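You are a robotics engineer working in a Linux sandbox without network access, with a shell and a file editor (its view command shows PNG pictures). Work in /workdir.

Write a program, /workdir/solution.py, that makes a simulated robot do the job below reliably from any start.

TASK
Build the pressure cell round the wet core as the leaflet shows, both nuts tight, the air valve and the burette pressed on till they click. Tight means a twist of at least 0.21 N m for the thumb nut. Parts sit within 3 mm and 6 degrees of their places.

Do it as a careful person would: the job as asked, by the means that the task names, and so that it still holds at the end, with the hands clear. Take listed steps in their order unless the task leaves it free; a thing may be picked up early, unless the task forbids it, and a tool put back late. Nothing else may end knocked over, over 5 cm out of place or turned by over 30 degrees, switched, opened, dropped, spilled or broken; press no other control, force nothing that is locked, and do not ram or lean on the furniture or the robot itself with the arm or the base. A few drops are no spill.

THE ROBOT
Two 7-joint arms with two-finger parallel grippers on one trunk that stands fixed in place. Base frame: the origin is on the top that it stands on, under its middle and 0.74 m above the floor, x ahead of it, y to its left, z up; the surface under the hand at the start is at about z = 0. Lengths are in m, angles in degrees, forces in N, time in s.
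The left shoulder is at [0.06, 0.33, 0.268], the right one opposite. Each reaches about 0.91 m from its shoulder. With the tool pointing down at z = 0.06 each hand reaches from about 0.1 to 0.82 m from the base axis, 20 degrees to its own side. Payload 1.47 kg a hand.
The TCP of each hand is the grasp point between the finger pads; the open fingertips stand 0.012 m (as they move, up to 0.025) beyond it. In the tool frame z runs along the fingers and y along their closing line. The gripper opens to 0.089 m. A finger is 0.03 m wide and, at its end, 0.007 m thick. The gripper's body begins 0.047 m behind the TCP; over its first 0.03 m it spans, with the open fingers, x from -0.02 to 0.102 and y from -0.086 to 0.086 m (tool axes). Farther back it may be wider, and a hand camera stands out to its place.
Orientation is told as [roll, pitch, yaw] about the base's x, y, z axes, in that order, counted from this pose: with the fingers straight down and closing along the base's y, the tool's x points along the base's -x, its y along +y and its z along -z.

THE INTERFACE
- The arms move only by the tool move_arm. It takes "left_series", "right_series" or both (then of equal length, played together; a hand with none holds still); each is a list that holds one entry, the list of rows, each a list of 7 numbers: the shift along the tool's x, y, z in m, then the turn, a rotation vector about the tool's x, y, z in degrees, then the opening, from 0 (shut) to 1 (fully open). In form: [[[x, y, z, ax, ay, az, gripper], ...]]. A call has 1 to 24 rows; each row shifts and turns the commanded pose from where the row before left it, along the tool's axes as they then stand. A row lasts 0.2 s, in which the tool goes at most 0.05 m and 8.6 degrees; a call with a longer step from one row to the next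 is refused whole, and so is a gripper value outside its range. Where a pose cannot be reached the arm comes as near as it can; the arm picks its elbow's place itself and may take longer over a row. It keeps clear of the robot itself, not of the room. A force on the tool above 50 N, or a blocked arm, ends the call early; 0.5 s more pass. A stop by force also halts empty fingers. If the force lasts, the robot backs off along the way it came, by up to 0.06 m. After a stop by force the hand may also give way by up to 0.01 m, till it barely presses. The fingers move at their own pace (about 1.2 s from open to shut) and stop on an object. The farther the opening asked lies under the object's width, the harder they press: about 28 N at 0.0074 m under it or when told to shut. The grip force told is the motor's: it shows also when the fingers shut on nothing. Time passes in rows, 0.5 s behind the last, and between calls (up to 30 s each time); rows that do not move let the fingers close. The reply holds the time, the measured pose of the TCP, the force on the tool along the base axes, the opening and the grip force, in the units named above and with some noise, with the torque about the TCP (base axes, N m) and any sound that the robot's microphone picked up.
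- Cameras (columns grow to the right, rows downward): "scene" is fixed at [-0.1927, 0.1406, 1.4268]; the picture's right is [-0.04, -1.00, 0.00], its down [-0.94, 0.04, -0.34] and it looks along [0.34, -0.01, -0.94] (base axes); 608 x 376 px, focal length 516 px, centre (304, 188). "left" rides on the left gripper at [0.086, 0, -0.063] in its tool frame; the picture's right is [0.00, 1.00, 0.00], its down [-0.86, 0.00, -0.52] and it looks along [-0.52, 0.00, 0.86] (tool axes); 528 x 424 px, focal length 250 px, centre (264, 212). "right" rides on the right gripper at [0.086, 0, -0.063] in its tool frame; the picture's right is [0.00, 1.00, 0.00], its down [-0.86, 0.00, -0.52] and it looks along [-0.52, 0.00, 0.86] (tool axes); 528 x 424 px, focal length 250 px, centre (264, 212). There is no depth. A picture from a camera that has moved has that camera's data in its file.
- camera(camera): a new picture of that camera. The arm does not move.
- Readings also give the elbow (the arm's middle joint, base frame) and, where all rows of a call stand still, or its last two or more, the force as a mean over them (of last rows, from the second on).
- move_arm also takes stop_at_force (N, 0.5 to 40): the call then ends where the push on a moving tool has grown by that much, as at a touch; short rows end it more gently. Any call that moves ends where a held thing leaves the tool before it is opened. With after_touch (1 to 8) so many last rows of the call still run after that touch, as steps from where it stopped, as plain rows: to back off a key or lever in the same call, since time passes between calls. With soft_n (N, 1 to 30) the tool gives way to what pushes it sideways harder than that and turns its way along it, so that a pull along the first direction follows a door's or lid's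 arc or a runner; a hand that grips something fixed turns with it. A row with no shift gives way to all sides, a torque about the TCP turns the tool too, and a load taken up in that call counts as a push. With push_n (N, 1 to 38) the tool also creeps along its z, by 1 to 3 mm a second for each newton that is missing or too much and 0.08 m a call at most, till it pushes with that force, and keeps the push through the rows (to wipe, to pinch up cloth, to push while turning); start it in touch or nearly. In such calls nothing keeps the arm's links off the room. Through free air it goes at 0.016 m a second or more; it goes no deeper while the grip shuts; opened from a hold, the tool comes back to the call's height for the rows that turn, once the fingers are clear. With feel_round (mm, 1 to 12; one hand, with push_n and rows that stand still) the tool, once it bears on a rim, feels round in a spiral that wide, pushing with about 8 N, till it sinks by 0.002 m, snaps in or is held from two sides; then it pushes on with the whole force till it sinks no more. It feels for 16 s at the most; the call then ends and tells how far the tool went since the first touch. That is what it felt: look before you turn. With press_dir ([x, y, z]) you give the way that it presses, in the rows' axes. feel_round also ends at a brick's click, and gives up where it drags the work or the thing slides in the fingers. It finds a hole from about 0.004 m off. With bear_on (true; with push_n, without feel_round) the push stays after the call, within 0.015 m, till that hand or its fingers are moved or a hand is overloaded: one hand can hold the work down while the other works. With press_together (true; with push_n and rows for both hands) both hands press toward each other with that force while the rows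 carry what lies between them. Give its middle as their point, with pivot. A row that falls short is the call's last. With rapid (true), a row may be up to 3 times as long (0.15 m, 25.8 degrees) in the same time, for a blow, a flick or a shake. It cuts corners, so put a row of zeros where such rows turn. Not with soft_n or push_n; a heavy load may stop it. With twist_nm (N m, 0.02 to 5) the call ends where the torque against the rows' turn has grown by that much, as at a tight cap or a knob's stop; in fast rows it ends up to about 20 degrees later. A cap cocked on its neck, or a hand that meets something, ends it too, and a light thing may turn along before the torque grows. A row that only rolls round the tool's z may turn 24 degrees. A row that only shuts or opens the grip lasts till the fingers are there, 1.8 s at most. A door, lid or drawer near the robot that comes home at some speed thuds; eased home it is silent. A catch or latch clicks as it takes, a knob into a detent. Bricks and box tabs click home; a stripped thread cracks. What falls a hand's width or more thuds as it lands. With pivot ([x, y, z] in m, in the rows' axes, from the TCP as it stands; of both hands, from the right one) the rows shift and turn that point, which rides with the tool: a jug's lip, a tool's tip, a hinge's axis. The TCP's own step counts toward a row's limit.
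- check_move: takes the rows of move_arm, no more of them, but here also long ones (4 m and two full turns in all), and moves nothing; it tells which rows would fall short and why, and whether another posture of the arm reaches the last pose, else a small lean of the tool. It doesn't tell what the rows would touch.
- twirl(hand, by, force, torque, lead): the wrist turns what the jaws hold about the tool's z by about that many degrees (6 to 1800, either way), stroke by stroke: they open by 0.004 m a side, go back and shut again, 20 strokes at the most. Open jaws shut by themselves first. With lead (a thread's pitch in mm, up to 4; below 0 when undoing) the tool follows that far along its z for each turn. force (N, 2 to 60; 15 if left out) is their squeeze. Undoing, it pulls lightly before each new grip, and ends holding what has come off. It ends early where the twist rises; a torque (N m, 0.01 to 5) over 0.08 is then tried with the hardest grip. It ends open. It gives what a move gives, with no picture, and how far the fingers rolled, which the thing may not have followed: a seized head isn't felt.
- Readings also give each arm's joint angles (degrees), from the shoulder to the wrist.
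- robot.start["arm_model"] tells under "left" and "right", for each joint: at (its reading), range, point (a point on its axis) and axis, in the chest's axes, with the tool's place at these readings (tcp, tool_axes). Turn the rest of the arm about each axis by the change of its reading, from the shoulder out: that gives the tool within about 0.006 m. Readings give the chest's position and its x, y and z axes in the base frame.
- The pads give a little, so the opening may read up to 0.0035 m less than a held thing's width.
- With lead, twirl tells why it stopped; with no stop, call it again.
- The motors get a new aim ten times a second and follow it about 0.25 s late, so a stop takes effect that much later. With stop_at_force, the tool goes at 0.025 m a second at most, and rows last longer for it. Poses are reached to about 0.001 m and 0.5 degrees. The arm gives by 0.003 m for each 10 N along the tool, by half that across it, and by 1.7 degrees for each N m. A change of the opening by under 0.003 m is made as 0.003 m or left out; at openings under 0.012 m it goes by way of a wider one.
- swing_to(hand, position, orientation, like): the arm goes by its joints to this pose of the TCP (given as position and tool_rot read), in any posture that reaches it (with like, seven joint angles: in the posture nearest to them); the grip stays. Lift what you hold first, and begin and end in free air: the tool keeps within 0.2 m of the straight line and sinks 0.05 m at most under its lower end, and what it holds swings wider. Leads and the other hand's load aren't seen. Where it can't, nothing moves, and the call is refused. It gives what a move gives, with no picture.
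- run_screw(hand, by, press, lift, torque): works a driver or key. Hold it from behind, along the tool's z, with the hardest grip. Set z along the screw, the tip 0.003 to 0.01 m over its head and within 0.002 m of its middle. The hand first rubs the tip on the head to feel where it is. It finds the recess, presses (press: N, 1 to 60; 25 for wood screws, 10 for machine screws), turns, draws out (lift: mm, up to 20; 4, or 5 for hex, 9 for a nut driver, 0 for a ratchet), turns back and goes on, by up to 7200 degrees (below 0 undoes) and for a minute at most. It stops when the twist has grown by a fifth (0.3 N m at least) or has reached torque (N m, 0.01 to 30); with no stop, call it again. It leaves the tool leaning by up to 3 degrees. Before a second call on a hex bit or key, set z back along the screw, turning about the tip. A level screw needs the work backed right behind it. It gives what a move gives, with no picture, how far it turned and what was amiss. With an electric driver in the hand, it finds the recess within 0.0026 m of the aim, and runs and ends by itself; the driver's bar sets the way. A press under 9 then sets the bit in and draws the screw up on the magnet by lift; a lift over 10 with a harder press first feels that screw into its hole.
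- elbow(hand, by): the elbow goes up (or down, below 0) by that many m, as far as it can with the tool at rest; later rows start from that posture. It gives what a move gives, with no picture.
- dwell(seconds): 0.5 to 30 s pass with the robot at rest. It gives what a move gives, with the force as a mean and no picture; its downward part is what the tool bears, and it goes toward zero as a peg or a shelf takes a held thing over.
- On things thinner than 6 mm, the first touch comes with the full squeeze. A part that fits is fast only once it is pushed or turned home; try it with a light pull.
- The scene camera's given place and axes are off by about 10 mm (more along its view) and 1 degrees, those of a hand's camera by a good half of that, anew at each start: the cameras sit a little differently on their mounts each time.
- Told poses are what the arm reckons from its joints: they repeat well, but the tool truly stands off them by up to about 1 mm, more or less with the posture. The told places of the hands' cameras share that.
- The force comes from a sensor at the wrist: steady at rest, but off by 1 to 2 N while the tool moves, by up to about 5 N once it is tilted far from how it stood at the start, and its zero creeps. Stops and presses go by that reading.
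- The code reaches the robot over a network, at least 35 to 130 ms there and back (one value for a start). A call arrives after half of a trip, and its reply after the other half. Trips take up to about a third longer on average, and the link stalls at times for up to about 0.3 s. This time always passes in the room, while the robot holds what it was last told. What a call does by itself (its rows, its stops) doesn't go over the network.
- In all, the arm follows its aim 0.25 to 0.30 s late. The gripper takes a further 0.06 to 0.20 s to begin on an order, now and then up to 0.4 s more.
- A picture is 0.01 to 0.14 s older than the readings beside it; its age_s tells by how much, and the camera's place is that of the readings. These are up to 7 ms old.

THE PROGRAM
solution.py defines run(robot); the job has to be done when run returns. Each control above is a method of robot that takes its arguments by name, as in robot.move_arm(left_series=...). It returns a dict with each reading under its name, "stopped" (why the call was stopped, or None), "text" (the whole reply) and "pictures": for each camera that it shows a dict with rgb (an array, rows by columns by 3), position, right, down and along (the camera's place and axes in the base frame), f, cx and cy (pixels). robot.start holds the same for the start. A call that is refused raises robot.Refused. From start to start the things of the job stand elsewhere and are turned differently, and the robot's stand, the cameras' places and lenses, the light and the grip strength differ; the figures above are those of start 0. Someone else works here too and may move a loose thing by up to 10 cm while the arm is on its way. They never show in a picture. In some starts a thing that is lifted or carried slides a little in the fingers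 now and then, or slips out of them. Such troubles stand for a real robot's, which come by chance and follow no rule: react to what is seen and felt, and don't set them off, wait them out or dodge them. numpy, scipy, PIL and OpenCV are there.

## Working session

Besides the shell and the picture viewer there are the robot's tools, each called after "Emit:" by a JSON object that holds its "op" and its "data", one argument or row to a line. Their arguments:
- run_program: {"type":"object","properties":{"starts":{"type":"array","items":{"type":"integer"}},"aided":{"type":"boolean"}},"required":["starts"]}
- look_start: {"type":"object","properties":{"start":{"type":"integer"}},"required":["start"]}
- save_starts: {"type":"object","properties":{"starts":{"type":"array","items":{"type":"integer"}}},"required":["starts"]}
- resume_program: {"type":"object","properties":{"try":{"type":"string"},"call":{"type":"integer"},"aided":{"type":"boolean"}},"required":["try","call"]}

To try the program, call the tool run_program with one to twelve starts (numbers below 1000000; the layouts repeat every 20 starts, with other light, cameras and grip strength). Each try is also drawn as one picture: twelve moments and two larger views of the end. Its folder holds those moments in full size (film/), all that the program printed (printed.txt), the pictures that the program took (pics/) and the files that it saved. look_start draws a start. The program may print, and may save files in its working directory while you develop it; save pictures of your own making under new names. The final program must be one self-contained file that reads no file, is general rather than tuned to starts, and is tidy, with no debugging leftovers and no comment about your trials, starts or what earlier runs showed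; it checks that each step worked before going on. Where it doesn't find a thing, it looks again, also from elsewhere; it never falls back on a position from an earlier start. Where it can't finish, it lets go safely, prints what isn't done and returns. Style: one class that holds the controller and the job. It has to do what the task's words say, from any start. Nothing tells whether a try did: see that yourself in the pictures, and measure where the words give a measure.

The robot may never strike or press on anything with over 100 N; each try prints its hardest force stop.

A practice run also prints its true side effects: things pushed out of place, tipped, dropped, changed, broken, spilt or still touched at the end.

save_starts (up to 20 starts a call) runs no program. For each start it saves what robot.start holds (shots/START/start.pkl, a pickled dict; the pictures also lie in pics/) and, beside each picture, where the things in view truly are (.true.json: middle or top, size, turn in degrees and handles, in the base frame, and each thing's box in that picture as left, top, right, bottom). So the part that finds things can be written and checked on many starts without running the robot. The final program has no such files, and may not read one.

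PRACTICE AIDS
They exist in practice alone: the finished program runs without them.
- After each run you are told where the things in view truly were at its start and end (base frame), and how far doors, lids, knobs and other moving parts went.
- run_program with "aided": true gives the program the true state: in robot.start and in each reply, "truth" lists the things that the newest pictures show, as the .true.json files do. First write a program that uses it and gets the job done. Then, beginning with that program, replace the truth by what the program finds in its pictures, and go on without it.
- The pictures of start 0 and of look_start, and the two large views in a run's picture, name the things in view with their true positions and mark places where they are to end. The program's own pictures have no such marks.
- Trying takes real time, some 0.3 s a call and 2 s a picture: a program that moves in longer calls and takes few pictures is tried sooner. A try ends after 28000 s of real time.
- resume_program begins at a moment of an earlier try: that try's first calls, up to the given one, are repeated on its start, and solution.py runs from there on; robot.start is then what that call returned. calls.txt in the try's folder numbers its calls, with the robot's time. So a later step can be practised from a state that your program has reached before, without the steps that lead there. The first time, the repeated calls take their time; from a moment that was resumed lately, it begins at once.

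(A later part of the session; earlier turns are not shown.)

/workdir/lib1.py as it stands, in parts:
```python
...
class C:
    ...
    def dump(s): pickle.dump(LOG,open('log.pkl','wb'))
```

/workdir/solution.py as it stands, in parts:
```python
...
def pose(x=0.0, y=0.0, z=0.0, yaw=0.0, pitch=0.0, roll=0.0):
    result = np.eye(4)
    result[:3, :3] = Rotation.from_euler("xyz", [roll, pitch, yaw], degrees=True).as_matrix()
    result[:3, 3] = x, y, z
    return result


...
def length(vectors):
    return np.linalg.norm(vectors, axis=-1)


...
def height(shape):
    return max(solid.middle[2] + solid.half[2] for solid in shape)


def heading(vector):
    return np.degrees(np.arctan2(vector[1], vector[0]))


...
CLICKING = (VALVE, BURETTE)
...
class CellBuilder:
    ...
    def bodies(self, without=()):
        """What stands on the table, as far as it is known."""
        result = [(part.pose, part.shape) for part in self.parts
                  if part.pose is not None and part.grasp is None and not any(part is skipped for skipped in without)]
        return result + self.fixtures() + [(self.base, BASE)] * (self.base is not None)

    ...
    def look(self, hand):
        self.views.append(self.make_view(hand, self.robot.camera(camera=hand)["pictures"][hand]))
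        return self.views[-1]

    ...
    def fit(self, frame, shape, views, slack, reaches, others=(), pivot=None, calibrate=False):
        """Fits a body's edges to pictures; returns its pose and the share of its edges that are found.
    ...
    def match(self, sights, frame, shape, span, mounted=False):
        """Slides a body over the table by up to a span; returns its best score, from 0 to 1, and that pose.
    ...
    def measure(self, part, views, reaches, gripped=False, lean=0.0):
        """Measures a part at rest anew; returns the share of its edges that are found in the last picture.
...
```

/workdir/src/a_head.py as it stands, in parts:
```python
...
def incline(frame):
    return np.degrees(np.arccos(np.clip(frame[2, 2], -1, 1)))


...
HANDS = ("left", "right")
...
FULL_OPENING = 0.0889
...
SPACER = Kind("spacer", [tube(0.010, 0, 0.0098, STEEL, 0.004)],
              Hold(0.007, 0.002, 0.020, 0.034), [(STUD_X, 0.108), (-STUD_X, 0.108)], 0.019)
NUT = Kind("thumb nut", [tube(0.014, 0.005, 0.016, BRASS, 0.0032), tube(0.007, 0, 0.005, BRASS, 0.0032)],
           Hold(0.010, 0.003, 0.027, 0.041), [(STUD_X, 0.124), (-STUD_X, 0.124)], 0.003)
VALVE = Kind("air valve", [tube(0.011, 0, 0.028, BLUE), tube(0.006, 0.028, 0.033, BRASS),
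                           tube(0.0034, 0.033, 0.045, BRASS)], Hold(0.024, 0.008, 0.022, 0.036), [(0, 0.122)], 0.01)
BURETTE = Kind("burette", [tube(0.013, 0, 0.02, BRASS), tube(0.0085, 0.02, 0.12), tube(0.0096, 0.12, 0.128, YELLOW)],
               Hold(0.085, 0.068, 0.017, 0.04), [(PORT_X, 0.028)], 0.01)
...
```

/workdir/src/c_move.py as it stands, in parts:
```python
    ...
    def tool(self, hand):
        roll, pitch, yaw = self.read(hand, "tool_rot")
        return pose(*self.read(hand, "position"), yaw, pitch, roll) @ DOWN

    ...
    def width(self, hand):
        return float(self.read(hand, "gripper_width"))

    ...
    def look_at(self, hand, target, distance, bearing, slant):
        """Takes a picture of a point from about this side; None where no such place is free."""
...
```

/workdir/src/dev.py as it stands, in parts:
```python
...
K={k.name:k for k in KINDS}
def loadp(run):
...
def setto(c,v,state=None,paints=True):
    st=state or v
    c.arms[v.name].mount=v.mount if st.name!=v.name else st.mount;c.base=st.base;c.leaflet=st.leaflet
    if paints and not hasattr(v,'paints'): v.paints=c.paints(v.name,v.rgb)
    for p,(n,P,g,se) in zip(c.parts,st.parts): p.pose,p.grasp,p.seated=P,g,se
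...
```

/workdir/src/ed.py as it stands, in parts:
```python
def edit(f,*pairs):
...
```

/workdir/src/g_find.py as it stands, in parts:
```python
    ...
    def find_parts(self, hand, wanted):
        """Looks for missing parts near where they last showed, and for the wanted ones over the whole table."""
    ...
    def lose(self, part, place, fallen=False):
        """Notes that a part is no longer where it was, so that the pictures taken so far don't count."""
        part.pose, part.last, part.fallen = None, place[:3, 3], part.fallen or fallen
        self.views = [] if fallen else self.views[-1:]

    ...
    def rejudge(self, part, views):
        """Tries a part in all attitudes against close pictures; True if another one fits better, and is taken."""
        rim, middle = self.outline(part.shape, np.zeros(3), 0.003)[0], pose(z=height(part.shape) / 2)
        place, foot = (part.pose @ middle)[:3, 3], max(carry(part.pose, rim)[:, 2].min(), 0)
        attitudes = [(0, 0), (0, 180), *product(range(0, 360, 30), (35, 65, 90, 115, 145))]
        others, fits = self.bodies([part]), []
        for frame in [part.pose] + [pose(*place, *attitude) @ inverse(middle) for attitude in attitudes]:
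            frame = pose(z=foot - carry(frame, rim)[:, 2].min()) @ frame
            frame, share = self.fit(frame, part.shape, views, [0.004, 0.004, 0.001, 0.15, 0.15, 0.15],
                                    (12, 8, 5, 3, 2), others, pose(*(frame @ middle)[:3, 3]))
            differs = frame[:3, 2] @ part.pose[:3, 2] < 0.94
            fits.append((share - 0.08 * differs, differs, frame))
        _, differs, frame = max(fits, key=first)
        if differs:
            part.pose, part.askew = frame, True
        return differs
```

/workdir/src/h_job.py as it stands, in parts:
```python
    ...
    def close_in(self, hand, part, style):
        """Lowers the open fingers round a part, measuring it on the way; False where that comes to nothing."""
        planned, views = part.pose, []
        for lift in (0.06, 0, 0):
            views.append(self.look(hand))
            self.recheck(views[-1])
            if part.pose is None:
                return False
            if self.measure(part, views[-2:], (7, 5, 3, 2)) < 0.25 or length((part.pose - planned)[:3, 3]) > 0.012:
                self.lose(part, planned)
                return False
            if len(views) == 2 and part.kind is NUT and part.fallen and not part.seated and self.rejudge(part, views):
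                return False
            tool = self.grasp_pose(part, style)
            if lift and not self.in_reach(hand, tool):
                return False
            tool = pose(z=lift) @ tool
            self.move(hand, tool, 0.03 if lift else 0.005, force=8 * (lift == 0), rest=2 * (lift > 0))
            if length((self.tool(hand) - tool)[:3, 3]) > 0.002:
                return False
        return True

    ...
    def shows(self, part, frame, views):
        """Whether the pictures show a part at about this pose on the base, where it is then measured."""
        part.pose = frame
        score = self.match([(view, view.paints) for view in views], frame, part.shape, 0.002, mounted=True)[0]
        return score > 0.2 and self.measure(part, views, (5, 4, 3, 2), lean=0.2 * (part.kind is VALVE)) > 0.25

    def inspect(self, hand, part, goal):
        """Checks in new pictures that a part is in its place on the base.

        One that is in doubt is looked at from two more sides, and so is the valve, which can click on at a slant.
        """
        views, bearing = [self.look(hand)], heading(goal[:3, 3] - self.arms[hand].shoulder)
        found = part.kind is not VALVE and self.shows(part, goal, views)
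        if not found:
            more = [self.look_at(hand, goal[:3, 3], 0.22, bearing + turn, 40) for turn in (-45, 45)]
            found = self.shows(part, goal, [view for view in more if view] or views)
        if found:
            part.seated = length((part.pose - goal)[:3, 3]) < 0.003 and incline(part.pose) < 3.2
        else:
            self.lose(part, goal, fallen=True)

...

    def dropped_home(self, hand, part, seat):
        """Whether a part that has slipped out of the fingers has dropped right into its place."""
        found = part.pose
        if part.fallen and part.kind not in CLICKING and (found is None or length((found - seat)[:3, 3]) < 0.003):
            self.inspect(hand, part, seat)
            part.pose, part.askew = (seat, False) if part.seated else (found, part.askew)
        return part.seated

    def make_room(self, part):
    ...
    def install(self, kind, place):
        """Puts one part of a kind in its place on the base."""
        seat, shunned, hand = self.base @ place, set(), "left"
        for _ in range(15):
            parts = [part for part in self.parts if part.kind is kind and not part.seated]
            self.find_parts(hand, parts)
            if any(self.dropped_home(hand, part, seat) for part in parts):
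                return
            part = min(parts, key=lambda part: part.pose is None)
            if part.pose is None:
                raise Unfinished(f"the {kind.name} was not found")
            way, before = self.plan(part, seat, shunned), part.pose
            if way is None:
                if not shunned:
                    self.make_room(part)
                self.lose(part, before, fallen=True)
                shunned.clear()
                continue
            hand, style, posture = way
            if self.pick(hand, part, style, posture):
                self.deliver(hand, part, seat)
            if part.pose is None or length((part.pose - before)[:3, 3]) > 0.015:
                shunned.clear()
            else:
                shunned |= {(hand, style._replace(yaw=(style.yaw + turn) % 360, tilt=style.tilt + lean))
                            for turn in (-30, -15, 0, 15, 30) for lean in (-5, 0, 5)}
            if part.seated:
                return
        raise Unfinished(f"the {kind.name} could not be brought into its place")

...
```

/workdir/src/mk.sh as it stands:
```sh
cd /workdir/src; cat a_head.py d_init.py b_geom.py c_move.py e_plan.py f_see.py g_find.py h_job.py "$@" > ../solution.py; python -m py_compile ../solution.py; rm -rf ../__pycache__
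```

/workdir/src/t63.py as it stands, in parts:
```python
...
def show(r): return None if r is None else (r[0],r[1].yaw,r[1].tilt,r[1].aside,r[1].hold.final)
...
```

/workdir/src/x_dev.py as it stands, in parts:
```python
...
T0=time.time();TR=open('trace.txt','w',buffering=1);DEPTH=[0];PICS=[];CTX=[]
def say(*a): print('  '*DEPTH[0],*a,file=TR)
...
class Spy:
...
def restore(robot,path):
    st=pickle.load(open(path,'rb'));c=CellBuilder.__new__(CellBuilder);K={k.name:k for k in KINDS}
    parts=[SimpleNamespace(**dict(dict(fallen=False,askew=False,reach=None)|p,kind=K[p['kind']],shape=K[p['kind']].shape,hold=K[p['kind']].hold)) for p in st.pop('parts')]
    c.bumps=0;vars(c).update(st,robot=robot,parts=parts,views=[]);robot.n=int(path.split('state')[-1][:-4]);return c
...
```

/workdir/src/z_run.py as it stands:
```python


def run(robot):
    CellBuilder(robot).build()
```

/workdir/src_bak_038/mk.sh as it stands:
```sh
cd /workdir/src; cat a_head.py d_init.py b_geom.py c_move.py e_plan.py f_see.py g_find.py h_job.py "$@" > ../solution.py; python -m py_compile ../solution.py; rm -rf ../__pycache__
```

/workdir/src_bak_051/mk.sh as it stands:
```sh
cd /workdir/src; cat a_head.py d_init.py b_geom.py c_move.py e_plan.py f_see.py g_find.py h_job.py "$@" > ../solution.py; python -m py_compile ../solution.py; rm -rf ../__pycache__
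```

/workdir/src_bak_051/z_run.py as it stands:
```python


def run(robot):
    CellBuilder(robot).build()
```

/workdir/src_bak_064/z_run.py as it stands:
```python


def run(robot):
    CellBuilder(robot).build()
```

```bash
cd /workdir/src; sed -n 1,12p dev.py; cat > t71.py <<'E'
from dev import *
import sys
# seat test in the first three look-round pictures after each drop
for s in sys.argv[1:]:
    c,V=loadp(f'066_start{s}')
    calls=[int(l.split('call')[1].split()[0]) for l in open(f'/workdir/runs/066_start{s}/printed.txt') if l.startswith('drop')]
    names=[l.split(' h ')[0][5:] for l in open(f'/workdir/runs/066_start{s}/printed.txt') if l.startswith('drop')]
    for v in V[:12]: setto(c,v)
    for call,name in zip(calls,names):
        vs=[v for v in V if v.call>call and v.ctx.endswith('find_parts')][:3]
        if not vs: continue
        for v in vs: setto(c,v,vs[0])
        k=K[name];p=[p for p in c.parts if p.kind is k and p.pose is None]
        if not p: print('none');continue
        p=p[0]
        tr=[np.array(t['centre']) for v in vs for t in v.truth if t['name']==name]
        for x,z in k.seats:
            seat=c.base@pose(x,0,z);mid=(seat@pose(z=height(k.shape)/2))[:3,3]
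            d=min([length(t-mid) for t in tr]+[9])
            sc=c.match([(v,v.paints) for v in vs],seat,k.shape,0.002,mounted=True)[0]
            p.pose=seat;p.askew=False;sh=c.measure(p,vs,(5,4,3,2))
            each=[c.fit(p.pose,k.shape,[v],np.zeros(6),(2,),c.bodies([p]))[1] for v in vs]
            print(s,name,'true off %.0f mm'%(d*1000),'match %.2f share %.2f'%(sc,sh),np.round(each,2),'off %.1f'%(1000*length((p.pose-seat)[:3,3])),flush=True);p.pose=None
        done=[q for q in c.parts if q.seated]
        for q in done:
            P=q.pose;mid=(P@pose(z=height(q.shape)/2))[:3,3]
            tr=[np.array(t['centre']) for v in vs for t in v.truth if t['name']==q.kind.name];d=min([length(t-mid) for t in tr]+[9])
            sc=c.match([(v,v.paints) for v in vs],P,q.shape,0.002,mounted=True)[0]
            each=[c.fit(P,q.shape,[v],np.zeros(6),(2,),c.bodies([q]))[1] for v in vs]
            if len(done)<4 or d>0.004: print('      seated',q.kind.name,'true off %.0f'%(d*1000),'match %.2f'%sc,np.round(each,2),flush=True)
E
sh mk.sh z_run.py; cp ../solution.py /tmp/cand.py; (python t71.py 1001 1002 1003 1004 1005 1006 > o1.txt 2>&1 & python t71.py 1007 1008 1009 1010 1011 1012 > o2.txt 2>&1; wait); cat o1.txt o2.txt
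```

```text
import pickle,numpy as np,cv2,sys,time,os
np.set_printoptions(precision=4,suppress=True,linewidth=170)
FILES='a_head d_init b_geom c_move e_plan f_see g_find h_job'.split()
exec(''.join(open(f'/workdir/src/{f}.py').read() for f in FILES if os.path.exists(f'/workdir/src/{f}.py')))
def load(run):
    LOG,TR,start=pickle.load(open(f'/workdir/runs/{run}/log.pkl','rb'))
    c=CellBuilder(SimpleNamespace(start=start));V=[]
    for n in ('scene','left','right'):
        v=c.make_view(n,start['pictures'][n]);v.tag='start';v.truth=start.get('truth');V.append(v)
    for h,tag,r,p,T in LOG:
        c.reply=r;v=c.make_view(h,p);v.tag=tag;v.truth=T;v.reply=r;V.append(v)
    return c,V,TR
1001 porous disc true off 2 mm match 0.84 share 0.95 [1.   0.94 0.89] off 1.0
1001 seal sleeve true off 6 mm match 0.53 share 0.57 [0.55 0.48 0.68] off 3.8
      seated porous disc true off 2 match 0.70 [0.72 0.75 0.69]
1001 wet core true off 13 mm match 0.61 share 0.53 [0.37 0.58 0.53] off 1.2
      seated porous disc true off 2 match 0.15 [0.55 0.64 0.83]
      seated seal sleeve true off 15 match 0.18 [0.46 0.46 0.47]
1002 seal collar true off 6 mm match 0.74 share 0.45 [0.42 0.43 0.43] off 2.2
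      seated wet core true off 1 match 0.50 [0.41 0.34 0.36]
      seated porous disc true off 2 match 0.01 [0.22 0.5  0.42]
      seated seal sleeve true off 2 match 0.39 [0.66 0.45 0.79]
1002 cell head true off 194 mm match 0.08 share 0.26 [0.28 0.3  0.27] off 1.5
1003 spacer true off 146 mm match 0.84 share 0.53 [0.43 0.32 0.53] off 1.2
1003 spacer true off 157 mm match 0.84 share 0.00 [0.63 0.36 0.  ] off 2.7
      seated porous disc true off 9000 match 0.08 [0.46 0.   0.  ]
1003 thumb nut true off 190 mm match 0.02 share 0.30 [0.16 0.14 0.4 ] off 2.9
1003 thumb nut true off 256 mm match 0.02 share 0.00 [0.35 0.   0.  ] off 1.1
      seated porous disc true off 9000 match 0.08 [0.77 0.   0.  ]
      seated spacer true off 12 match 0.85 [0.38 0.55 0.36]
1004 air valve true off 223 mm match 0.01 share 0.46 [0.12 0.29 0.46] off 2.1
1004 burette true off 1 mm match 0.44 share 0.50 [0.71 0.35 0.48] off 1.4
1005 porous disc true off 1 mm match 0.84 share 1.00 [0.98 1.   1.  ] off 0.1
1005 seal sleeve true off 1 mm match 0.60 share 0.60 [0.61 0.68 0.6 ] off 0.2
      seated porous disc true off 1 match 0.81 [0.77 0.65 0.73]
1005 wet core true off 1 mm match 0.87 share 0.88 [0.82 0.85 0.87] off 0.7
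      seated porous disc true off 1 match 0.03 [0.61 0.6  0.59]
      seated seal sleeve true off 1 match 0.42 [0.79 0.61 0.63]
1006 seal collar true off 128 mm match 0.00 share 0.53 [0.33 0.36 0.53] off 0.8
      seated wet core true off 1 match 0.74 [0.55 0.74 0.38]
      seated porous disc true off 1 match 0.02 [0.78 0.   0.21]
      seated seal sleeve true off 1 match 0.35 [0.7  0.48 0.69]
1007 spacer true off 1 mm match 0.90 share 0.00 [0.75 0.92 0.  ] off 1.0
1007 spacer true off 95 mm match 0.79 share 0.00 [0.4 0.3 0. ] off 0.7
1007 thumb nut true off 163 mm match 0.02 share 0.01 [0.21 0.46 0.11] off 4.3
1007 thumb nut true off 207 mm match 0.01 share 0.09 [0.07 0.11 0.19] off 5.1
1008 air valve true off 239 mm match 0.01 share 0.00 [0.12 0.   0.  ] off 2.2
1008 burette true off 1 mm match 0.49 share 0.77 [0.62 0.71 0.77] off 1.2
1009 porous disc true off 1 mm match 0.82 share 0.98 [0.91 0.94 0.93] off 0.6
1009 seal sleeve true off 1 mm match 0.51 share 0.64 [0.6  0.52 0.67] off 0.7
      seated porous disc true off 1 match 0.79 [0.86 0.37 0.44]
1009 wet core true off 13 mm match 0.61 share 0.30 [0.44 0.36 0.4 ] off 3.3
      seated porous disc true off 2 match 0.15 [0.38 0.48 0.47]
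      seated seal sleeve true off 14 match 0.19 [0.38 0.53 0.32]
1010 seal collar true off 653 mm match 0.01 share 0.46 [0.42 0.38 0.56] off 4.9
      seated wet core true off 2 match 0.86 [0.65 0.57 0.79]
      seated porous disc true off 1 match 0.03 [0.92 0.67 0.  ]
      seated seal sleeve true off 1 match 0.40 [0.71 0.69 0.82]
1011 spacer true off 141 mm match 0.87 share 0.52 [0.33 0.26 0.64] off 4.7
1011 spacer true off 161 mm match 0.92 share 0.81 [0.28 0.   0.81] off 0.5
1011 thumb nut true off 0 mm match 0.89 share 0.74 [0.9  0.81 0.6 ] off 0.1
1011 thumb nut true off 95 mm match 0.01 share 0.14 [0.07 0.07 0.23] off 7.5
1012 air valve true off 193 mm match 0.01 share 0.32 [0.1  0.23 0.32] off 2.0
1012 burette true off 114 mm match 0.05 share 0.24 [0.22 0.43 0.25] off 1.1
```

```bash
cd /workdir/src; cat > t72.py <<'E'
from dev import *
import sys,glob
# side views of inspect: every kind at its seats, present or absent
for d in sys.argv[1:]:
    try: c,V=loadp(d)
    except Exception as e: continue
    for v in V[:12]: setto(c,v)
    I=[i for i in range(len(V)-2) if all(v.ctx.endswith('inspect') for v in V[i:i+3])]
    for i in I:
        vs=V[i+1:i+3]
        for v in vs: setto(c,v,vs[0])
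        out=[]
        for k in (SPACER,NUT,VALVE,BURETTE):
            for x,z in k.seats:
                for v in vs: setto(c,v,vs[0])
                seat=c.base@pose(x,0,z)
                ps=[p for p in c.parts if p.kind is k]
                there=[p for p in ps if p.pose is not None and length((p.pose-seat)[:3,3])<0.012]
                p=(there or [p for p in ps if not p.seated] or ps)[0]
                if k is NUT and there: seat=p.pose
                if k is SPACER:
                    pass
                sc=c.match([(v,v.paints) for v in vs],seat,k.shape,0.002,mounted=True)[0]
                p.pose=seat;p.askew=False;p.grasp=None;sh=c.measure(p,vs,(5,4,3,2))
                each=[c.fit(p.pose,k.shape,[v],np.zeros(6),(2,),c.bodies([p]))[1] for v in vs]
                out.append('%s %s m%.2f %s'%(k.name[-6:],'IN ' if there else 'out',sc,np.round(each,2)))
        print(d,i,' | '.join(out),flush=True)
E
L=$(ls -d ../runs/*/pics.pkl | awk -F/ '{print $3}' | sort -r); echo $L | tr ' ' '\n' | cut -c1-3 | uniq -c | head -8
(python t72.py 066_start1004 066_start1008 066_start1012 066_start1003 066_start1007 066_start1011 > o1.txt 2>&1 & python t72.py $(echo $L | tr ' ' '\n' | grep -v ^06[56] | head -8) > o2.txt 2>&1; wait); cat o1.txt o2.txt
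for k in "porous disc" "seal sleeve" "wet core" "seal collar" "cell head" spacer "thumb nut" "air valve" burette; do echo -n "$k: "; cat ../runs/0[3-6]*/trace.txt | grep -A3 "> inspect (\(left\|right\),$k" | grep "measure ($k" | awk '{print $NF}' | sort -n | awk '{a[NR]=$1} END{print NR, a[1],a[2],a[3],a[int(NR/10)+1],a[int(NR/2)]}'; done
```

```text
     12 066
     12 065
      1 060
      1 059
      2 055
      1 050
      1 049
      1 047
066_start1004 92 spacer IN  m0.35 [0.66 0.88] | spacer out m0.79 [0.37 0.33] | mb nut IN  m0.84 [0.66 0.89] | mb nut out m0.01 [0.16 0.21] |  valve IN  m0.72 [0.75 0.74] | urette out m0.02 [0.14 0.27]
066_start1008 102 spacer IN  m0.25 [0.78 0.81] | spacer out m0.83 [0.34 0.58] | mb nut IN  m0.87 [0.93 0.96] | mb nut out m0.00 [0.11 0.1 ] |  valve IN  m0.75 [0.9  0.96] | urette out m0.02 [0.25 0.2 ]
066_start1012 85 spacer IN  m0.34 [0.93 0.8 ] | spacer out m0.82 [0.58 0.49] | mb nut IN  m0.87 [0.95 0.97] | mb nut out m0.01 [0.13 0.13] |  valve IN  m0.75 [0.91 0.84] | urette out m0.02 [0.21 0.28]
055_start316 110 spacer IN  m0.19 [0.   0.95] | spacer IN  m0.22 [1.   0.67] | mb nut IN  m0.84 [0.98 0.92] | mb nut IN  m0.87 [0.94 0.95] |  valve IN  m0.77 [0.89 0.85] | urette out m0.04 [0.14 0.2 ]
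055_start278 103 spacer IN  m0.27 [0.18 0.91] | spacer IN  m0.35 [0.87 1.  ] | mb nut IN  m0.85 [0.83 0.78] | mb nut IN  m0.83 [0.59 0.9 ] |  valve IN  m0.69 [0.65 0.79] | urette out m0.02 [0.25 0.21]
porous disc: 41 0.807 0.8197 0.8545 0.8966 0.9483
seal sleeve: 43 0.5476 0.5613 0.6049 0.6149 0.6645
wet core: 42 0.6114 0.697 0.7333 0.8027 0.9784
seal collar: 36 0.6105 0.617 0.6762 0.6912 0.7828
cell head: 35 0.6936 0.7088 0.7099 0.7181 0.7887
spacer: 59 0.5362 0.6897 0.7119 0.7581 0.8462
thumb nut: 59 0.7119 0.7258 0.75 0.875 0.9333
air valve: 29 0.7 0.7241 0.7558 0.7558 0.8605
burette: 27 0.7623 0.774 0.8046 0.8046 0.8689
```

```bash
cd /workdir/src; cat > t73.py <<'E'
from dev import *
import glob
def desc(F): return 'at%s axis%s'%(F[:3,3].round(4),F[:3,2].round(2))
c,W=loadp('066_start1003')
for v in W[:12]: setto(c,v)
setto(c,W[63],W[65]);setto(c,W[64],W[65])
p=[p for p in c.parts if p.kind is SPACER and p.pose is not None and abs(p.pose[2,2])<.5][0];p.askew=False;p.hold=SPACER.hold
print(desc(p.pose),c.rejudge(p,W[63:65]),desc(p.pose),'again',c.rejudge(p,W[63:65]),[ (t['centre'],t['tilt']) for t in W[64].truth if t['name']=='spacer'])
n=bad=0
for d in sorted(glob.glob('/workdir/runs/*/pics.pkl'))[::-1][:22]:
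    try: c,W=loadp(d.split('/')[-2])
    except Exception as e: continue
    for i in range(len(W)-3):
        if [v.ctx.split('/')[-1] for v in W[i:i+4]]==['approach']*3+['pick'] and i+4<len(W):
            held=[j for j,(nm,P,g,se) in enumerate(W[i+4].parts) if g is not None and nm=='spacer']
            if not held: continue
            setto(c,W[i+1],W[i+2],False);p=c.parts[held[0]];p.askew=False
            if p.pose is None: continue
            was=incline(p.pose);r=c.rejudge(p,W[i:i+2]);n+=1;bad+=r
            if r or was>10: print(d,i,int(was),r,desc(p.pose),[ (t['centre'],round(t['tilt'])) for t in W[i+1].truth or [] if t['name']=='spacer'],flush=True)
print(n,bad)
E
timeout 200 python t73.py
```

```text
at[0.5139 0.0143 0.01  ] axis[-0.85  0.53  0.  ] True at[0.5121 0.0163 0.0097] axis[ 0.03  0.01 -1.  ] again False [([0.468, 0.101, 0.005], 0), ([0.513, 0.017, 0.005], 180)]
/workdir/runs/066_start1003/pics.pkl 63 89 True at[0.5121 0.0163 0.0097] axis[ 0.03  0.01 -1.  ] [([0.468, 0.101, 0.005], 0), ([0.513, 0.017, 0.005], 180)]
8 1
```

```bash
cd /workdir/src; cat ed.py; sed -n 180,215p c_move.py; cat > p1.py <<'E'
from ed import edit
edit('h_job.py','''            if len(views) == 2 and part.kind is NUT and part.fallen and not part.seated and self.rejudge(part, views):
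                return False
''','''            doubtful = part.kind in (SPACER, NUT) and part.fallen and not part.seated
            if doubtful and len(views) == 2 and self.rejudge(part, views):
                return False
''')
edit('g_find.py','''        attitudes = [(0, 0), (0, 180), *product(range(0, 360, 30), (35, 65, 90, 115, 145))]
''','''        attitudes = [(0, 0), *product(range(0, 360, 30), (35, 65, 90))]
        attitudes += [(0, 180), *product(range(0, 360, 30), (115, 145))] * (part.kind is not SPACER)
''')
edit('h_job.py','''        """Whether the pictures show a part at about this pose on the base, where it is then measured."""
        part.pose = frame
        score = self.match([(view, view.paints) for view in views], frame, part.shape, 0.002, mounted=True)[0]
        return score > 0.2 and self.measure(part, views, (5, 4, 3, 2), lean=0.2 * (part.kind is VALVE)) > 0.25
''','''        """Whether the pictures show a part at about this pose on the base, where it is then measured.

        A spacer has much the paint of the head under it, so more of its edges have to show.
        """
        part.pose, least = frame, 0.62 if part.kind is SPACER else 0.25
        score = self.match([(view, view.paints) for view in views], frame, part.shape, 0.002, mounted=True)[0]
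        return score > 0.2 and self.measure(part, views, (5, 4, 3, 2), lean=0.2 * (part.kind is VALVE)) > least

    def side_views(self, hand, goal):
        bearing = heading(goal[:3, 3] - self.arms[hand].shoulder)
        views = [self.look_at(hand, goal[:3, 3], 0.22, bearing + turn, 40) for turn in (-45, 45)]
        return [view for view in views if view]
''')
edit('h_job.py','''        views, bearing = [self.look(hand)], heading(goal[:3, 3] - self.arms[hand].shoulder)
        found = part.kind is not VALVE and self.shows(part, goal, views)
        if not found:
            more = [self.look_at(hand, goal[:3, 3], 0.22, bearing + turn, 40) for turn in (-45, 45)]
            found = self.shows(part, goal, [view for view in more if view] or views)
        if found:
''','''        part.pose, views = goal, [self.look(hand)]
        found = part.kind is not VALVE and self.shows(part, goal, views)
        if found or self.shows(part, goal, self.side_views(hand, goal) or views):
''')
edit('h_job.py','''    def dropped_home(self, hand, part, seat):
        """Whether a part that has slipped out of the fingers has dropped right into its place."""
        found = part.pose
        if part.fallen and part.kind not in CLICKING and (found is None or length((found - seat)[:3, 3]) < 0.003):
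            self.inspect(hand, part, seat)
            part.pose, part.askew = (seat, False) if part.seated else (found, part.askew)
        return part.seated
''','''    def look_on_seat(self, hand, part, seat):
        """Looks whether a part that was lost over its stud or port has dropped onto it."""
        if part.pose is None and part.last is not None and length((part.last - seat[:3, 3])[:2]) < 0.06:
            part.pose = seat
            views = self.side_views(hand, seat)
            if not (views and self.shows(part, seat, views)):
                self.lose(part, pose(*part.last), fallen=True)

    def dropped_home(self, hand, part, seat):
        """Whether a part that has slipped out of the fingers has dropped right into its place."""
        found = part.pose
        if part.fallen and part.kind not in CLICKING and found is not None and length((found - seat)[:3, 3]) < 0.003:
            self.inspect(hand, part, seat)
            part.pose, part.askew = (seat, False) if part.seated else (found, part.askew)
        return part.seated
''')
edit('h_job.py','''            self.find_parts(hand, parts)
            if any(''','''            for part in parts * (kind is SPACER or kind in CLICKING):
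                self.look_on_seat(hand, part, seat)
            self.find_parts(hand, parts)
            if any(''')
E
python p1.py; sh mk.sh z_run.py; awk 'length>120' ../solution.py; python t73.py | head -3
```

```text
def edit(f,*pairs):
    s=open(f).read()
    for a,b in pairs:
        if isinstance(a,tuple):
            i=s.index(a[0]);j=s.index(a[1],i) if a[1] else len(s);s=s[:i]+b+s[j:]
        else:
            assert s.count(a)==1,(f,a,s.count(a));s=s.replace(a,b)
    open(f,'w').write(s)
        return arm.parked

    def travel(self, hand, joints, goal):
        """Parks the other arm and swings this one to a tool pose, in the given posture."""
        if not self.park(self.other(hand)) and not self.arms[hand].load and self.park(hand):
            self.park(self.other(hand))
        self.arms[hand].parked = False
        return self.swing_along(hand, joints, goal)

    def look_at(self, hand, target, distance, bearing, slant):
        """Takes a picture of a point from about this side; None where no such place is free."""
        goals = [pose(*target, bearing + turn, -lean) @ DOWN @ pose(z=-distance - back, yaw=90)
                 @ inverse(self.arms[hand].mount)
                 for turn in (0, 20, -20, 45, -45, 80, -80, 130, -130, 180)
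                 for back in (0, 0.06) for lean in (slant, 25, 40)]
        joints = self.postures(hand, goals)
        gaps = self.clearance(hand, joints, FULL_OPENING, planning=True, floor=self.floor)
        for best in np.flatnonzero(gaps > 0.03)[:12:4]:
            if self.travel(hand, joints[best], goals[best]):
                if self.width(hand) < 0.08:
                    self.grip(hand, FULL_OPENING)
                return self.look(hand)
        return None
at[0.5139 0.0143 0.01  ] axis[-0.85  0.53  0.  ] True at[0.5121 0.0163 0.0097] axis[ 0.03  0.01 -1.  ] again False [([0.468, 0.101, 0.005], 0), ([0.513, 0.017, 0.005], 180)]
/workdir/runs/066_start1003/pics.pkl 63 89 True at[0.5121 0.0163 0.0097] axis[ 0.03  0.01 -1.  ] [([0.468, 0.101, 0.005], 0), ([0.513, 0.017, 0.005], 180)]
8 1
Traceback (most recent call last):
  File "/workdir/src/p1.py", line 2, in <module>
    edit('h_job.py','''            if len(views) == 2 and part.kind is NUT and part.fallen and not part.seated and self.rejudge(part, views):
    ~~~~^^^^^^^^^^^^^^^^^^^^^^^^^^^^^^^^^^^^^^^^^^^^^^^^^^^^^^^^^^^^^^^^^^^^^^^^^^^^^^^^^^^^^^^^^^^^^^^^^^^^^^^^^^^^^^^^^^^^^^^^^^^^^^^^^^^^^
                    return False
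                    ^^^^^^^^^^^^
    ...<2 lines>...
                    return False
                    ^^^^^^^^^^^^
    ''')
    ^^^^
  File "/workdir/src/ed.py", line 3, in edit
    for a,b in pairs:
        ^^^
ValueError: too many values to unpack (expected 2)
```

```bash
cd /workdir/src; sed -i 's/^from ed import edit$/import ed\ndef edit(f,a,b): ed.edit(f,(a,b))/' p1.py; python p1.py; sh mk.sh z_run.py; awk 'length>120' ../solution.py; python t73.py | head -3; diff h_job.py ../src_bak_064/h_job.py
```

```text
at[0.5139 0.0143 0.01  ] axis[-0.85  0.53  0.  ] True at[ 0.5124  0.0165 -0.    ] axis[-0.03 -0.02  1.  ] again False [([0.468, 0.101, 0.005], 0), ([0.513, 0.017, 0.005], 180)]
/workdir/runs/066_start1003/pics.pkl 63 89 True at[ 0.5124  0.0165 -0.    ] axis[-0.03 -0.02  1.  ] [([0.468, 0.101, 0.005], 0), ([0.513, 0.017, 0.005], 180)]
8 1
22,23c22
<             doubtful = part.kind in (SPACER, NUT) and part.fallen and not part.seated
<             if doubtful and len(views) == 2 and self.rejudge(part, views):
---
>             if len(views) == 2 and part.kind is NUT and part.fallen and not part.seated and self.rejudge(part, views):
136,140c135,136
<         """Whether the pictures show a part at about this pose on the base, where it is then measured.
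< 
<         A spacer has much the paint of the head under it, so more of its edges have to show.
<         """
<         part.pose, least = frame, 0.62 if part.kind is SPACER else 0.25
---
>         """Whether the pictures show a part at about this pose on the base, where it is then measured."""
>         part.pose = frame
142,147c138
<         return score > 0.2 and self.measure(part, views, (5, 4, 3, 2), lean=0.2 * (part.kind is VALVE)) > least
< 
<     def side_views(self, hand, goal):
<         bearing = heading(goal[:3, 3] - self.arms[hand].shoulder)
<         views = [self.look_at(hand, goal[:3, 3], 0.22, bearing + turn, 40) for turn in (-45, 45)]
<         return [view for view in views if view]
---
>         return score > 0.2 and self.measure(part, views, (5, 4, 3, 2), lean=0.2 * (part.kind is VALVE)) > 0.25
154c145
<         part.pose, views = goal, [self.look(hand)]
---
>         views, bearing = [self.look(hand)], heading(goal[:3, 3] - self.arms[hand].shoulder)
156c147,150
<         if found or self.shows(part, goal, self.side_views(hand, goal) or views):
---
>         if not found:
>             more = [self.look_at(hand, goal[:3, 3], 0.22, bearing + turn, 40) for turn in (-45, 45)]
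>             found = self.shows(part, goal, [view for view in more if view] or views)
>         if found:
191,206d184
<     def look_on_seat(self, hand, part, seat):
<         """Looks whether a part that was lost over its stud or port has dropped onto it."""
<         if part.pose is None and part.last is not None and length((part.last - seat[:3, 3])[:2]) < 0.06:
<             part.pose = seat
<             views = self.side_views(hand, seat)
<             if not (views and self.shows(part, seat, views)):
<                 self.lose(part, pose(*part.last), fallen=True)
< 
<     def dropped_home(self, hand, part, seat):
<         """Whether a part that has slipped out of the fingers has dropped right into its place."""
<         found = part.pose
<         if part.fallen and part.kind not in CLICKING and found is not None and length((found - seat)[:3, 3]) < 0.003:
<             self.inspect(hand, part, seat)
<             part.pose, part.askew = (seat, False) if part.seated else (found, part.askew)
<         return part.seated
< 
220c198
<         seat, shunned, hand = self.base @ place, set(), "left"
---
>         shunned, hand = set(), "left"
223,224d200
<             for part in parts * (kind is SPACER or kind in CLICKING):
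<                 self.look_on_seat(hand, part, seat)
226,227d201
<             if any(self.dropped_home(hand, part, seat) for part in parts):
<                 return
231c205
<             way, before = self.plan(part, seat, shunned), part.pose
---
>             way, before = self.plan(part, self.base @ place, shunned), part.pose
240c214
<                 self.deliver(hand, part, seat)
---
>                 self.deliver(hand, part, self.base @ place)
```

```bash
cd /workdir; ls runs/066_start1007/*.pkl runs/066_start1004/*.pkl runs/066_start1003/*.pkl; grep -n "^20[3-9] " runs/066_start1007/calls.txt | cut -c1-120; grep -n "^35[6-9] \|^360 " runs/066_start1004/calls.txt | cut -c1-120; grep "> install" runs/066_start1007/trace.txt runs/066_start1004/trace.txt | cut -c1-150; head -3 runs/066_start1007/calls.txt; ls src/x_*; cat src/x_res.py 2>/dev/null | head -20
```

```text
runs/066_start1003/pics.pkl
runs/066_start1003/state119.pkl
runs/066_start1003/state143.pkl
runs/066_start1003/state170.pkl
runs/066_start1003/state307.pkl
runs/066_start1003/state39.pkl
runs/066_start1003/state61.pkl
runs/066_start1003/state86.pkl
runs/066_start1004/pics.pkl
runs/066_start1004/state107.pkl
runs/066_start1004/state146.pkl
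runs/066_start1004/state170.pkl
runs/066_start1004/state194.pkl
runs/066_start1004/state218.pkl
runs/066_start1004/state242.pkl
runs/066_start1004/state336.pkl
runs/066_start1004/state41.pkl
runs/066_start1004/state70.pkl
runs/066_start1007/pics.pkl
runs/066_start1007/state126.pkl
runs/066_start1007/state160.pkl
runs/066_start1007/state184.pkl
runs/066_start1007/state356.pkl
runs/066_start1007/state39.pkl
runs/066_start1007/state73.pkl
runs/066_start1007/state97.pkl
203:203 287.8 s move_arm
204:204 289.2 s move_arm
205:205 289.3 s camera
206:206 290.4 s move_arm
207:207 292.1 s move_arm
208:208 293.4 s move_arm
209:209 296.4 s swing_to
356:356 519.0 s move_arm
357:357 519.1 s camera
358:358 520.1 s move_arm
359:359 521.9 s move_arm
360:360 522.9 s move_arm
runs/066_start1007/trace.txt: > install (porous disc,P[0.   0.   0.03]/0) t=67 #39 w=138
runs/066_start1007/trace.txt: > install (seal sleeve,P[0.    0.    0.034]/0) t=130 #73 w=297
runs/066_start1007/trace.txt: > install (wet core,P[0.    0.    0.041]/0) t=157 #97 w=364
runs/066_start1007/trace.txt: > install (seal collar,P[0.     0.     0.0825]/0) t=196 #126 w=437
runs/066_start1007/trace.txt: > install (cell head,P[0.    0.    0.096]/0) t=234 #160 w=526
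runs/066_start1007/trace.txt: > install (spacer,P[0.0475 0.     0.108 ]/0) t=265 #184 w=586
runs/066_start1007/trace.txt: > install (thumb nut,P[0.0475 0.     0.124 ]/0) t=1095 #356 w=2293
runs/066_start1004/trace.txt: > install (porous disc,P[0.   0.   0.03]/0) t=70 #41 w=141
runs/066_start1004/trace.txt: > install (seal sleeve,P[0.    0.    0.034]/0) t=133 #70 w=294
runs/066_start1004/trace.txt: > install (wet core,P[0.    0.    0.041]/0) t=176 #107 w=396
runs/066_start1004/trace.txt: > install (seal collar,P[0.     0.     0.0825]/0) t=227 #146 w=506
runs/066_start1004/trace.txt: > install (cell head,P[0.    0.    0.096]/0) t=255 #170 w=565
runs/066_start1004/trace.txt: > install (spacer,P[0.0475 0.     0.108 ]/0) t=287 #194 w=626
runs/066_start1004/trace.txt: > install (thumb nut,P[0.0475 0.     0.124 ]/0) t=316 #218 w=689
runs/066_start1004/trace.txt: > install (air valve,P[0.    0.    0.122]/0) t=342 #242 w=747
runs/066_start1004/trace.txt: > install (burette,P[0.106 0.    0.028]/0) t=495 #336 w=1084
1 2.3 s swing_to
2 8.8 s swing_to
3 8.8 s camera
src/x_collect.py
src/x_dev.py
src/x_exp.py
src/x_surv.py
```

```bash
cd /workdir/src; cat > x_res.py <<'E'

def run(robot):
    robot=Spy(robot);t=time.process_time()
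    case={293:('1007',184,208,SPACER,(0.3819,0.147)),522:('1004',336,360,BURETTE,(0.3404,0.1046))}[min((293,522),key=lambda k:abs(k-robot.start['clock']))]
    s,st,n,k,xy=case
    try:
        c=restore(robot,f'/workdir/runs/066_start{s}/state{st}.pkl');robot.n=n;c.reply=robot.start
        for h in HANDS: a=c.arms[h];a.aim=c.tool(h);a.opening=min(c.width(h),FULL_OPENING);a.parked=False
        ps=[p for p in c.parts if p.kind is k]
        p=max(ps,key=lambda p: 0 if p.pose is None else length(p.pose[:2,3]-[0.108,0.109]))
        c.lose(p,pose(*xy,0.3),fallen=True)
        for x,z in k.seats:
            c.install(k,pose(x,0,z));print('ok',k.name,robot.n-n,[(t['centre'],round(t['tilt'])) for t in robot.truth if t['name']==k.name])
    except Exception: traceback.print_exc();say(traceback.format_exc())
    print('END cpu=%.0f wall=%.0f'%(time.process_time()-t,time.time()-T0));pickle.dump(PICS,open('pics.pkl','wb'))
E
sh mk.sh x_dev.py x_res.py
```

```text
(no output)
```

Emit:
{"op": "resume_program", "data": {
  "try": "066_start1007",
  "call": 208,
  "aided": true
}}

```text
start 1007: the program ran to its end; ended at 362 s after 54 calls; force stops 0; side effects: none; picture: runs/067_start1007/film.png
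truly, at the start (base frame, m): porous disc middle [0.353, 0.245, 0.006], turned -78.0 degrees; seal sleeve middle [0.673, 0.246, 0.008], turned 13.0 degrees; wet core middle [0.58, 0.566, 0.025], turned 79.0 degrees; seal collar middle [0.523, 0.132, 0.007], turned -9.0 degrees; cell head middle [0.476, 0.362, 0.018], turned -99.0 degrees; spacer middle [0.382, -0.068, 0.005], turned 154.0 degrees; spacer middle [0.108, 0.109, 0.005], turned -25.0 degrees; air valve middle [0.349, -0.018, 0.011], turned 36.0 degrees; burette middle [0.198, -0.001, 0.064], turned 127.0 degrees; thumb nut middle [0.275, 0.155, 0.008], turned 81.0 degrees; thumb nut middle [0.269, -0.183, 0.008], turned -17.0 degrees; leaflet middle [0.564, -0.085, 0.133], turned -133.0 degrees
truly, at the end (base frame, m): seal sleeve middle [0.414, 0.18, 0.042], turned -17.0 degrees; wet core middle [0.414, 0.18, 0.066], turned -12.0 degrees; seal collar middle [0.414, 0.181, 0.089], turned -24.0 degrees; cell head middle [0.413, 0.18, 0.114], turned -135.0 degrees; spacer middle [0.38, 0.147, 0.113], turned -173.0 degrees; spacer middle [0.447, 0.214, 0.113], turned 33.0 degrees; air valve middle [0.349, -0.018, 0.011], turned 36.0 degrees; burette middle [0.198, -0.001, 0.064], turned 127.0 degrees; thumb nut middle [0.275, 0.155, 0.008], turned 81.0 degrees; thumb nut middle [0.269, -0.183, 0.008], turned -17.0 degrees; leaflet middle [0.564, -0.085, 0.133], turned -133.0 degrees
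ok spacer 7 [([0.38, 0.147, 0.113], 0), ([0.108, 0.109, 0.005], 0)]
ok spacer 54 [([0.38, 0.147, 0.113], 0), ([0.447, 0.214, 0.113], 0)]
END cpu=2 wall=283
```

Emit:
{"op": "resume_program", "data": {
  "try": "066_start1004",
  "call": 360,
  "aided": true
}}

```text
start 1004: the program ran to its end; ended at 567 s after 32 calls; force stops 0; side effects: none; picture: runs/068_start1004/film.png
truly, at the start (base frame, m): porous disc middle [0.516, 0.135, 0.006], turned 149.0 degrees; seal sleeve middle [0.693, 0.478, 0.008], turned -83.0 degrees; wet core middle [0.359, 0.475, 0.025], turned 47.0 degrees; seal collar middle [0.635, 0.281, 0.007], turned -16.0 degrees; cell head middle [0.491, 0.338, 0.018], turned 34.0 degrees; spacer middle [0.115, -0.021, 0.005], turned 53.0 degrees; spacer middle [0.215, -0.222, 0.005], turned 38.0 degrees; air valve middle [0.44, 0.049, 0.011], turned 108.0 degrees; burette middle [0.294, -0.023, 0.064], turned 109.0 degrees; thumb nut middle [0.384, -0.011, 0.008], turned -81.0 degrees; thumb nut middle [0.313, 0.188, 0.008], turned 31.0 degrees; leaflet middle [0.634, 0.01, 0.133], turned -134.0 degrees
truly, at the end (base frame, m): seal sleeve middle [0.414, 0.181, 0.042], turned -146.0 degrees; wet core middle [0.414, 0.18, 0.066], turned 58.0 degrees; seal collar middle [0.414, 0.18, 0.089], turned -2.0 degrees; cell head middle [0.414, 0.181, 0.114], turned 45.0 degrees; spacer middle [0.115, -0.021, 0.005], turned 53.0 degrees; spacer middle [0.381, 0.147, 0.113], turned 22.0 degrees; air valve middle [0.414, 0.181, 0.145], turned 161.0 degrees; burette middle [0.339, 0.106, 0.092], turned 141.0 degrees; thumb nut middle [0.38, 0.147, 0.132], turned -48.0 degrees; thumb nut middle [0.313, 0.188,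 0.008], turned 31.0 degrees; leaflet middle [0.634, 0.009, 0.133], turned -134.0 degrees
ok burette 32 [([0.339, 0.106, 0.092], 0)]
END cpu=3 wall=524
```

```bash
cd /workdir/src; sh mk.sh z_run.py; cd ..; awk 'length>120' solution.py; grep -n "open(\|pickle\|truth\|print(" solution.py; python -m pyflakes solution.py 2>/dev/null; cp solution.py src/old/solution_069.py; mkdir -p src_bak_069; cp src/[a-h]_*.py src/z_run.py src_bak_069/; ls runs | sed 's/.*start//' | sort -n | uniq | awk '$1>=300' | tr '\n' ' '; wc -l solution.py
```

```text
1499:            print(f"Stopped: {trouble}. Not done: {', '.join(step[0] for step in steps)}.")
300 301 302 303 304 305 306 307 308 309 310 311 312 316 318 320 1001 1002 1003 1004 1005 1006 1007 1008 1009 1010 1011 1012 1504 solution.py
```

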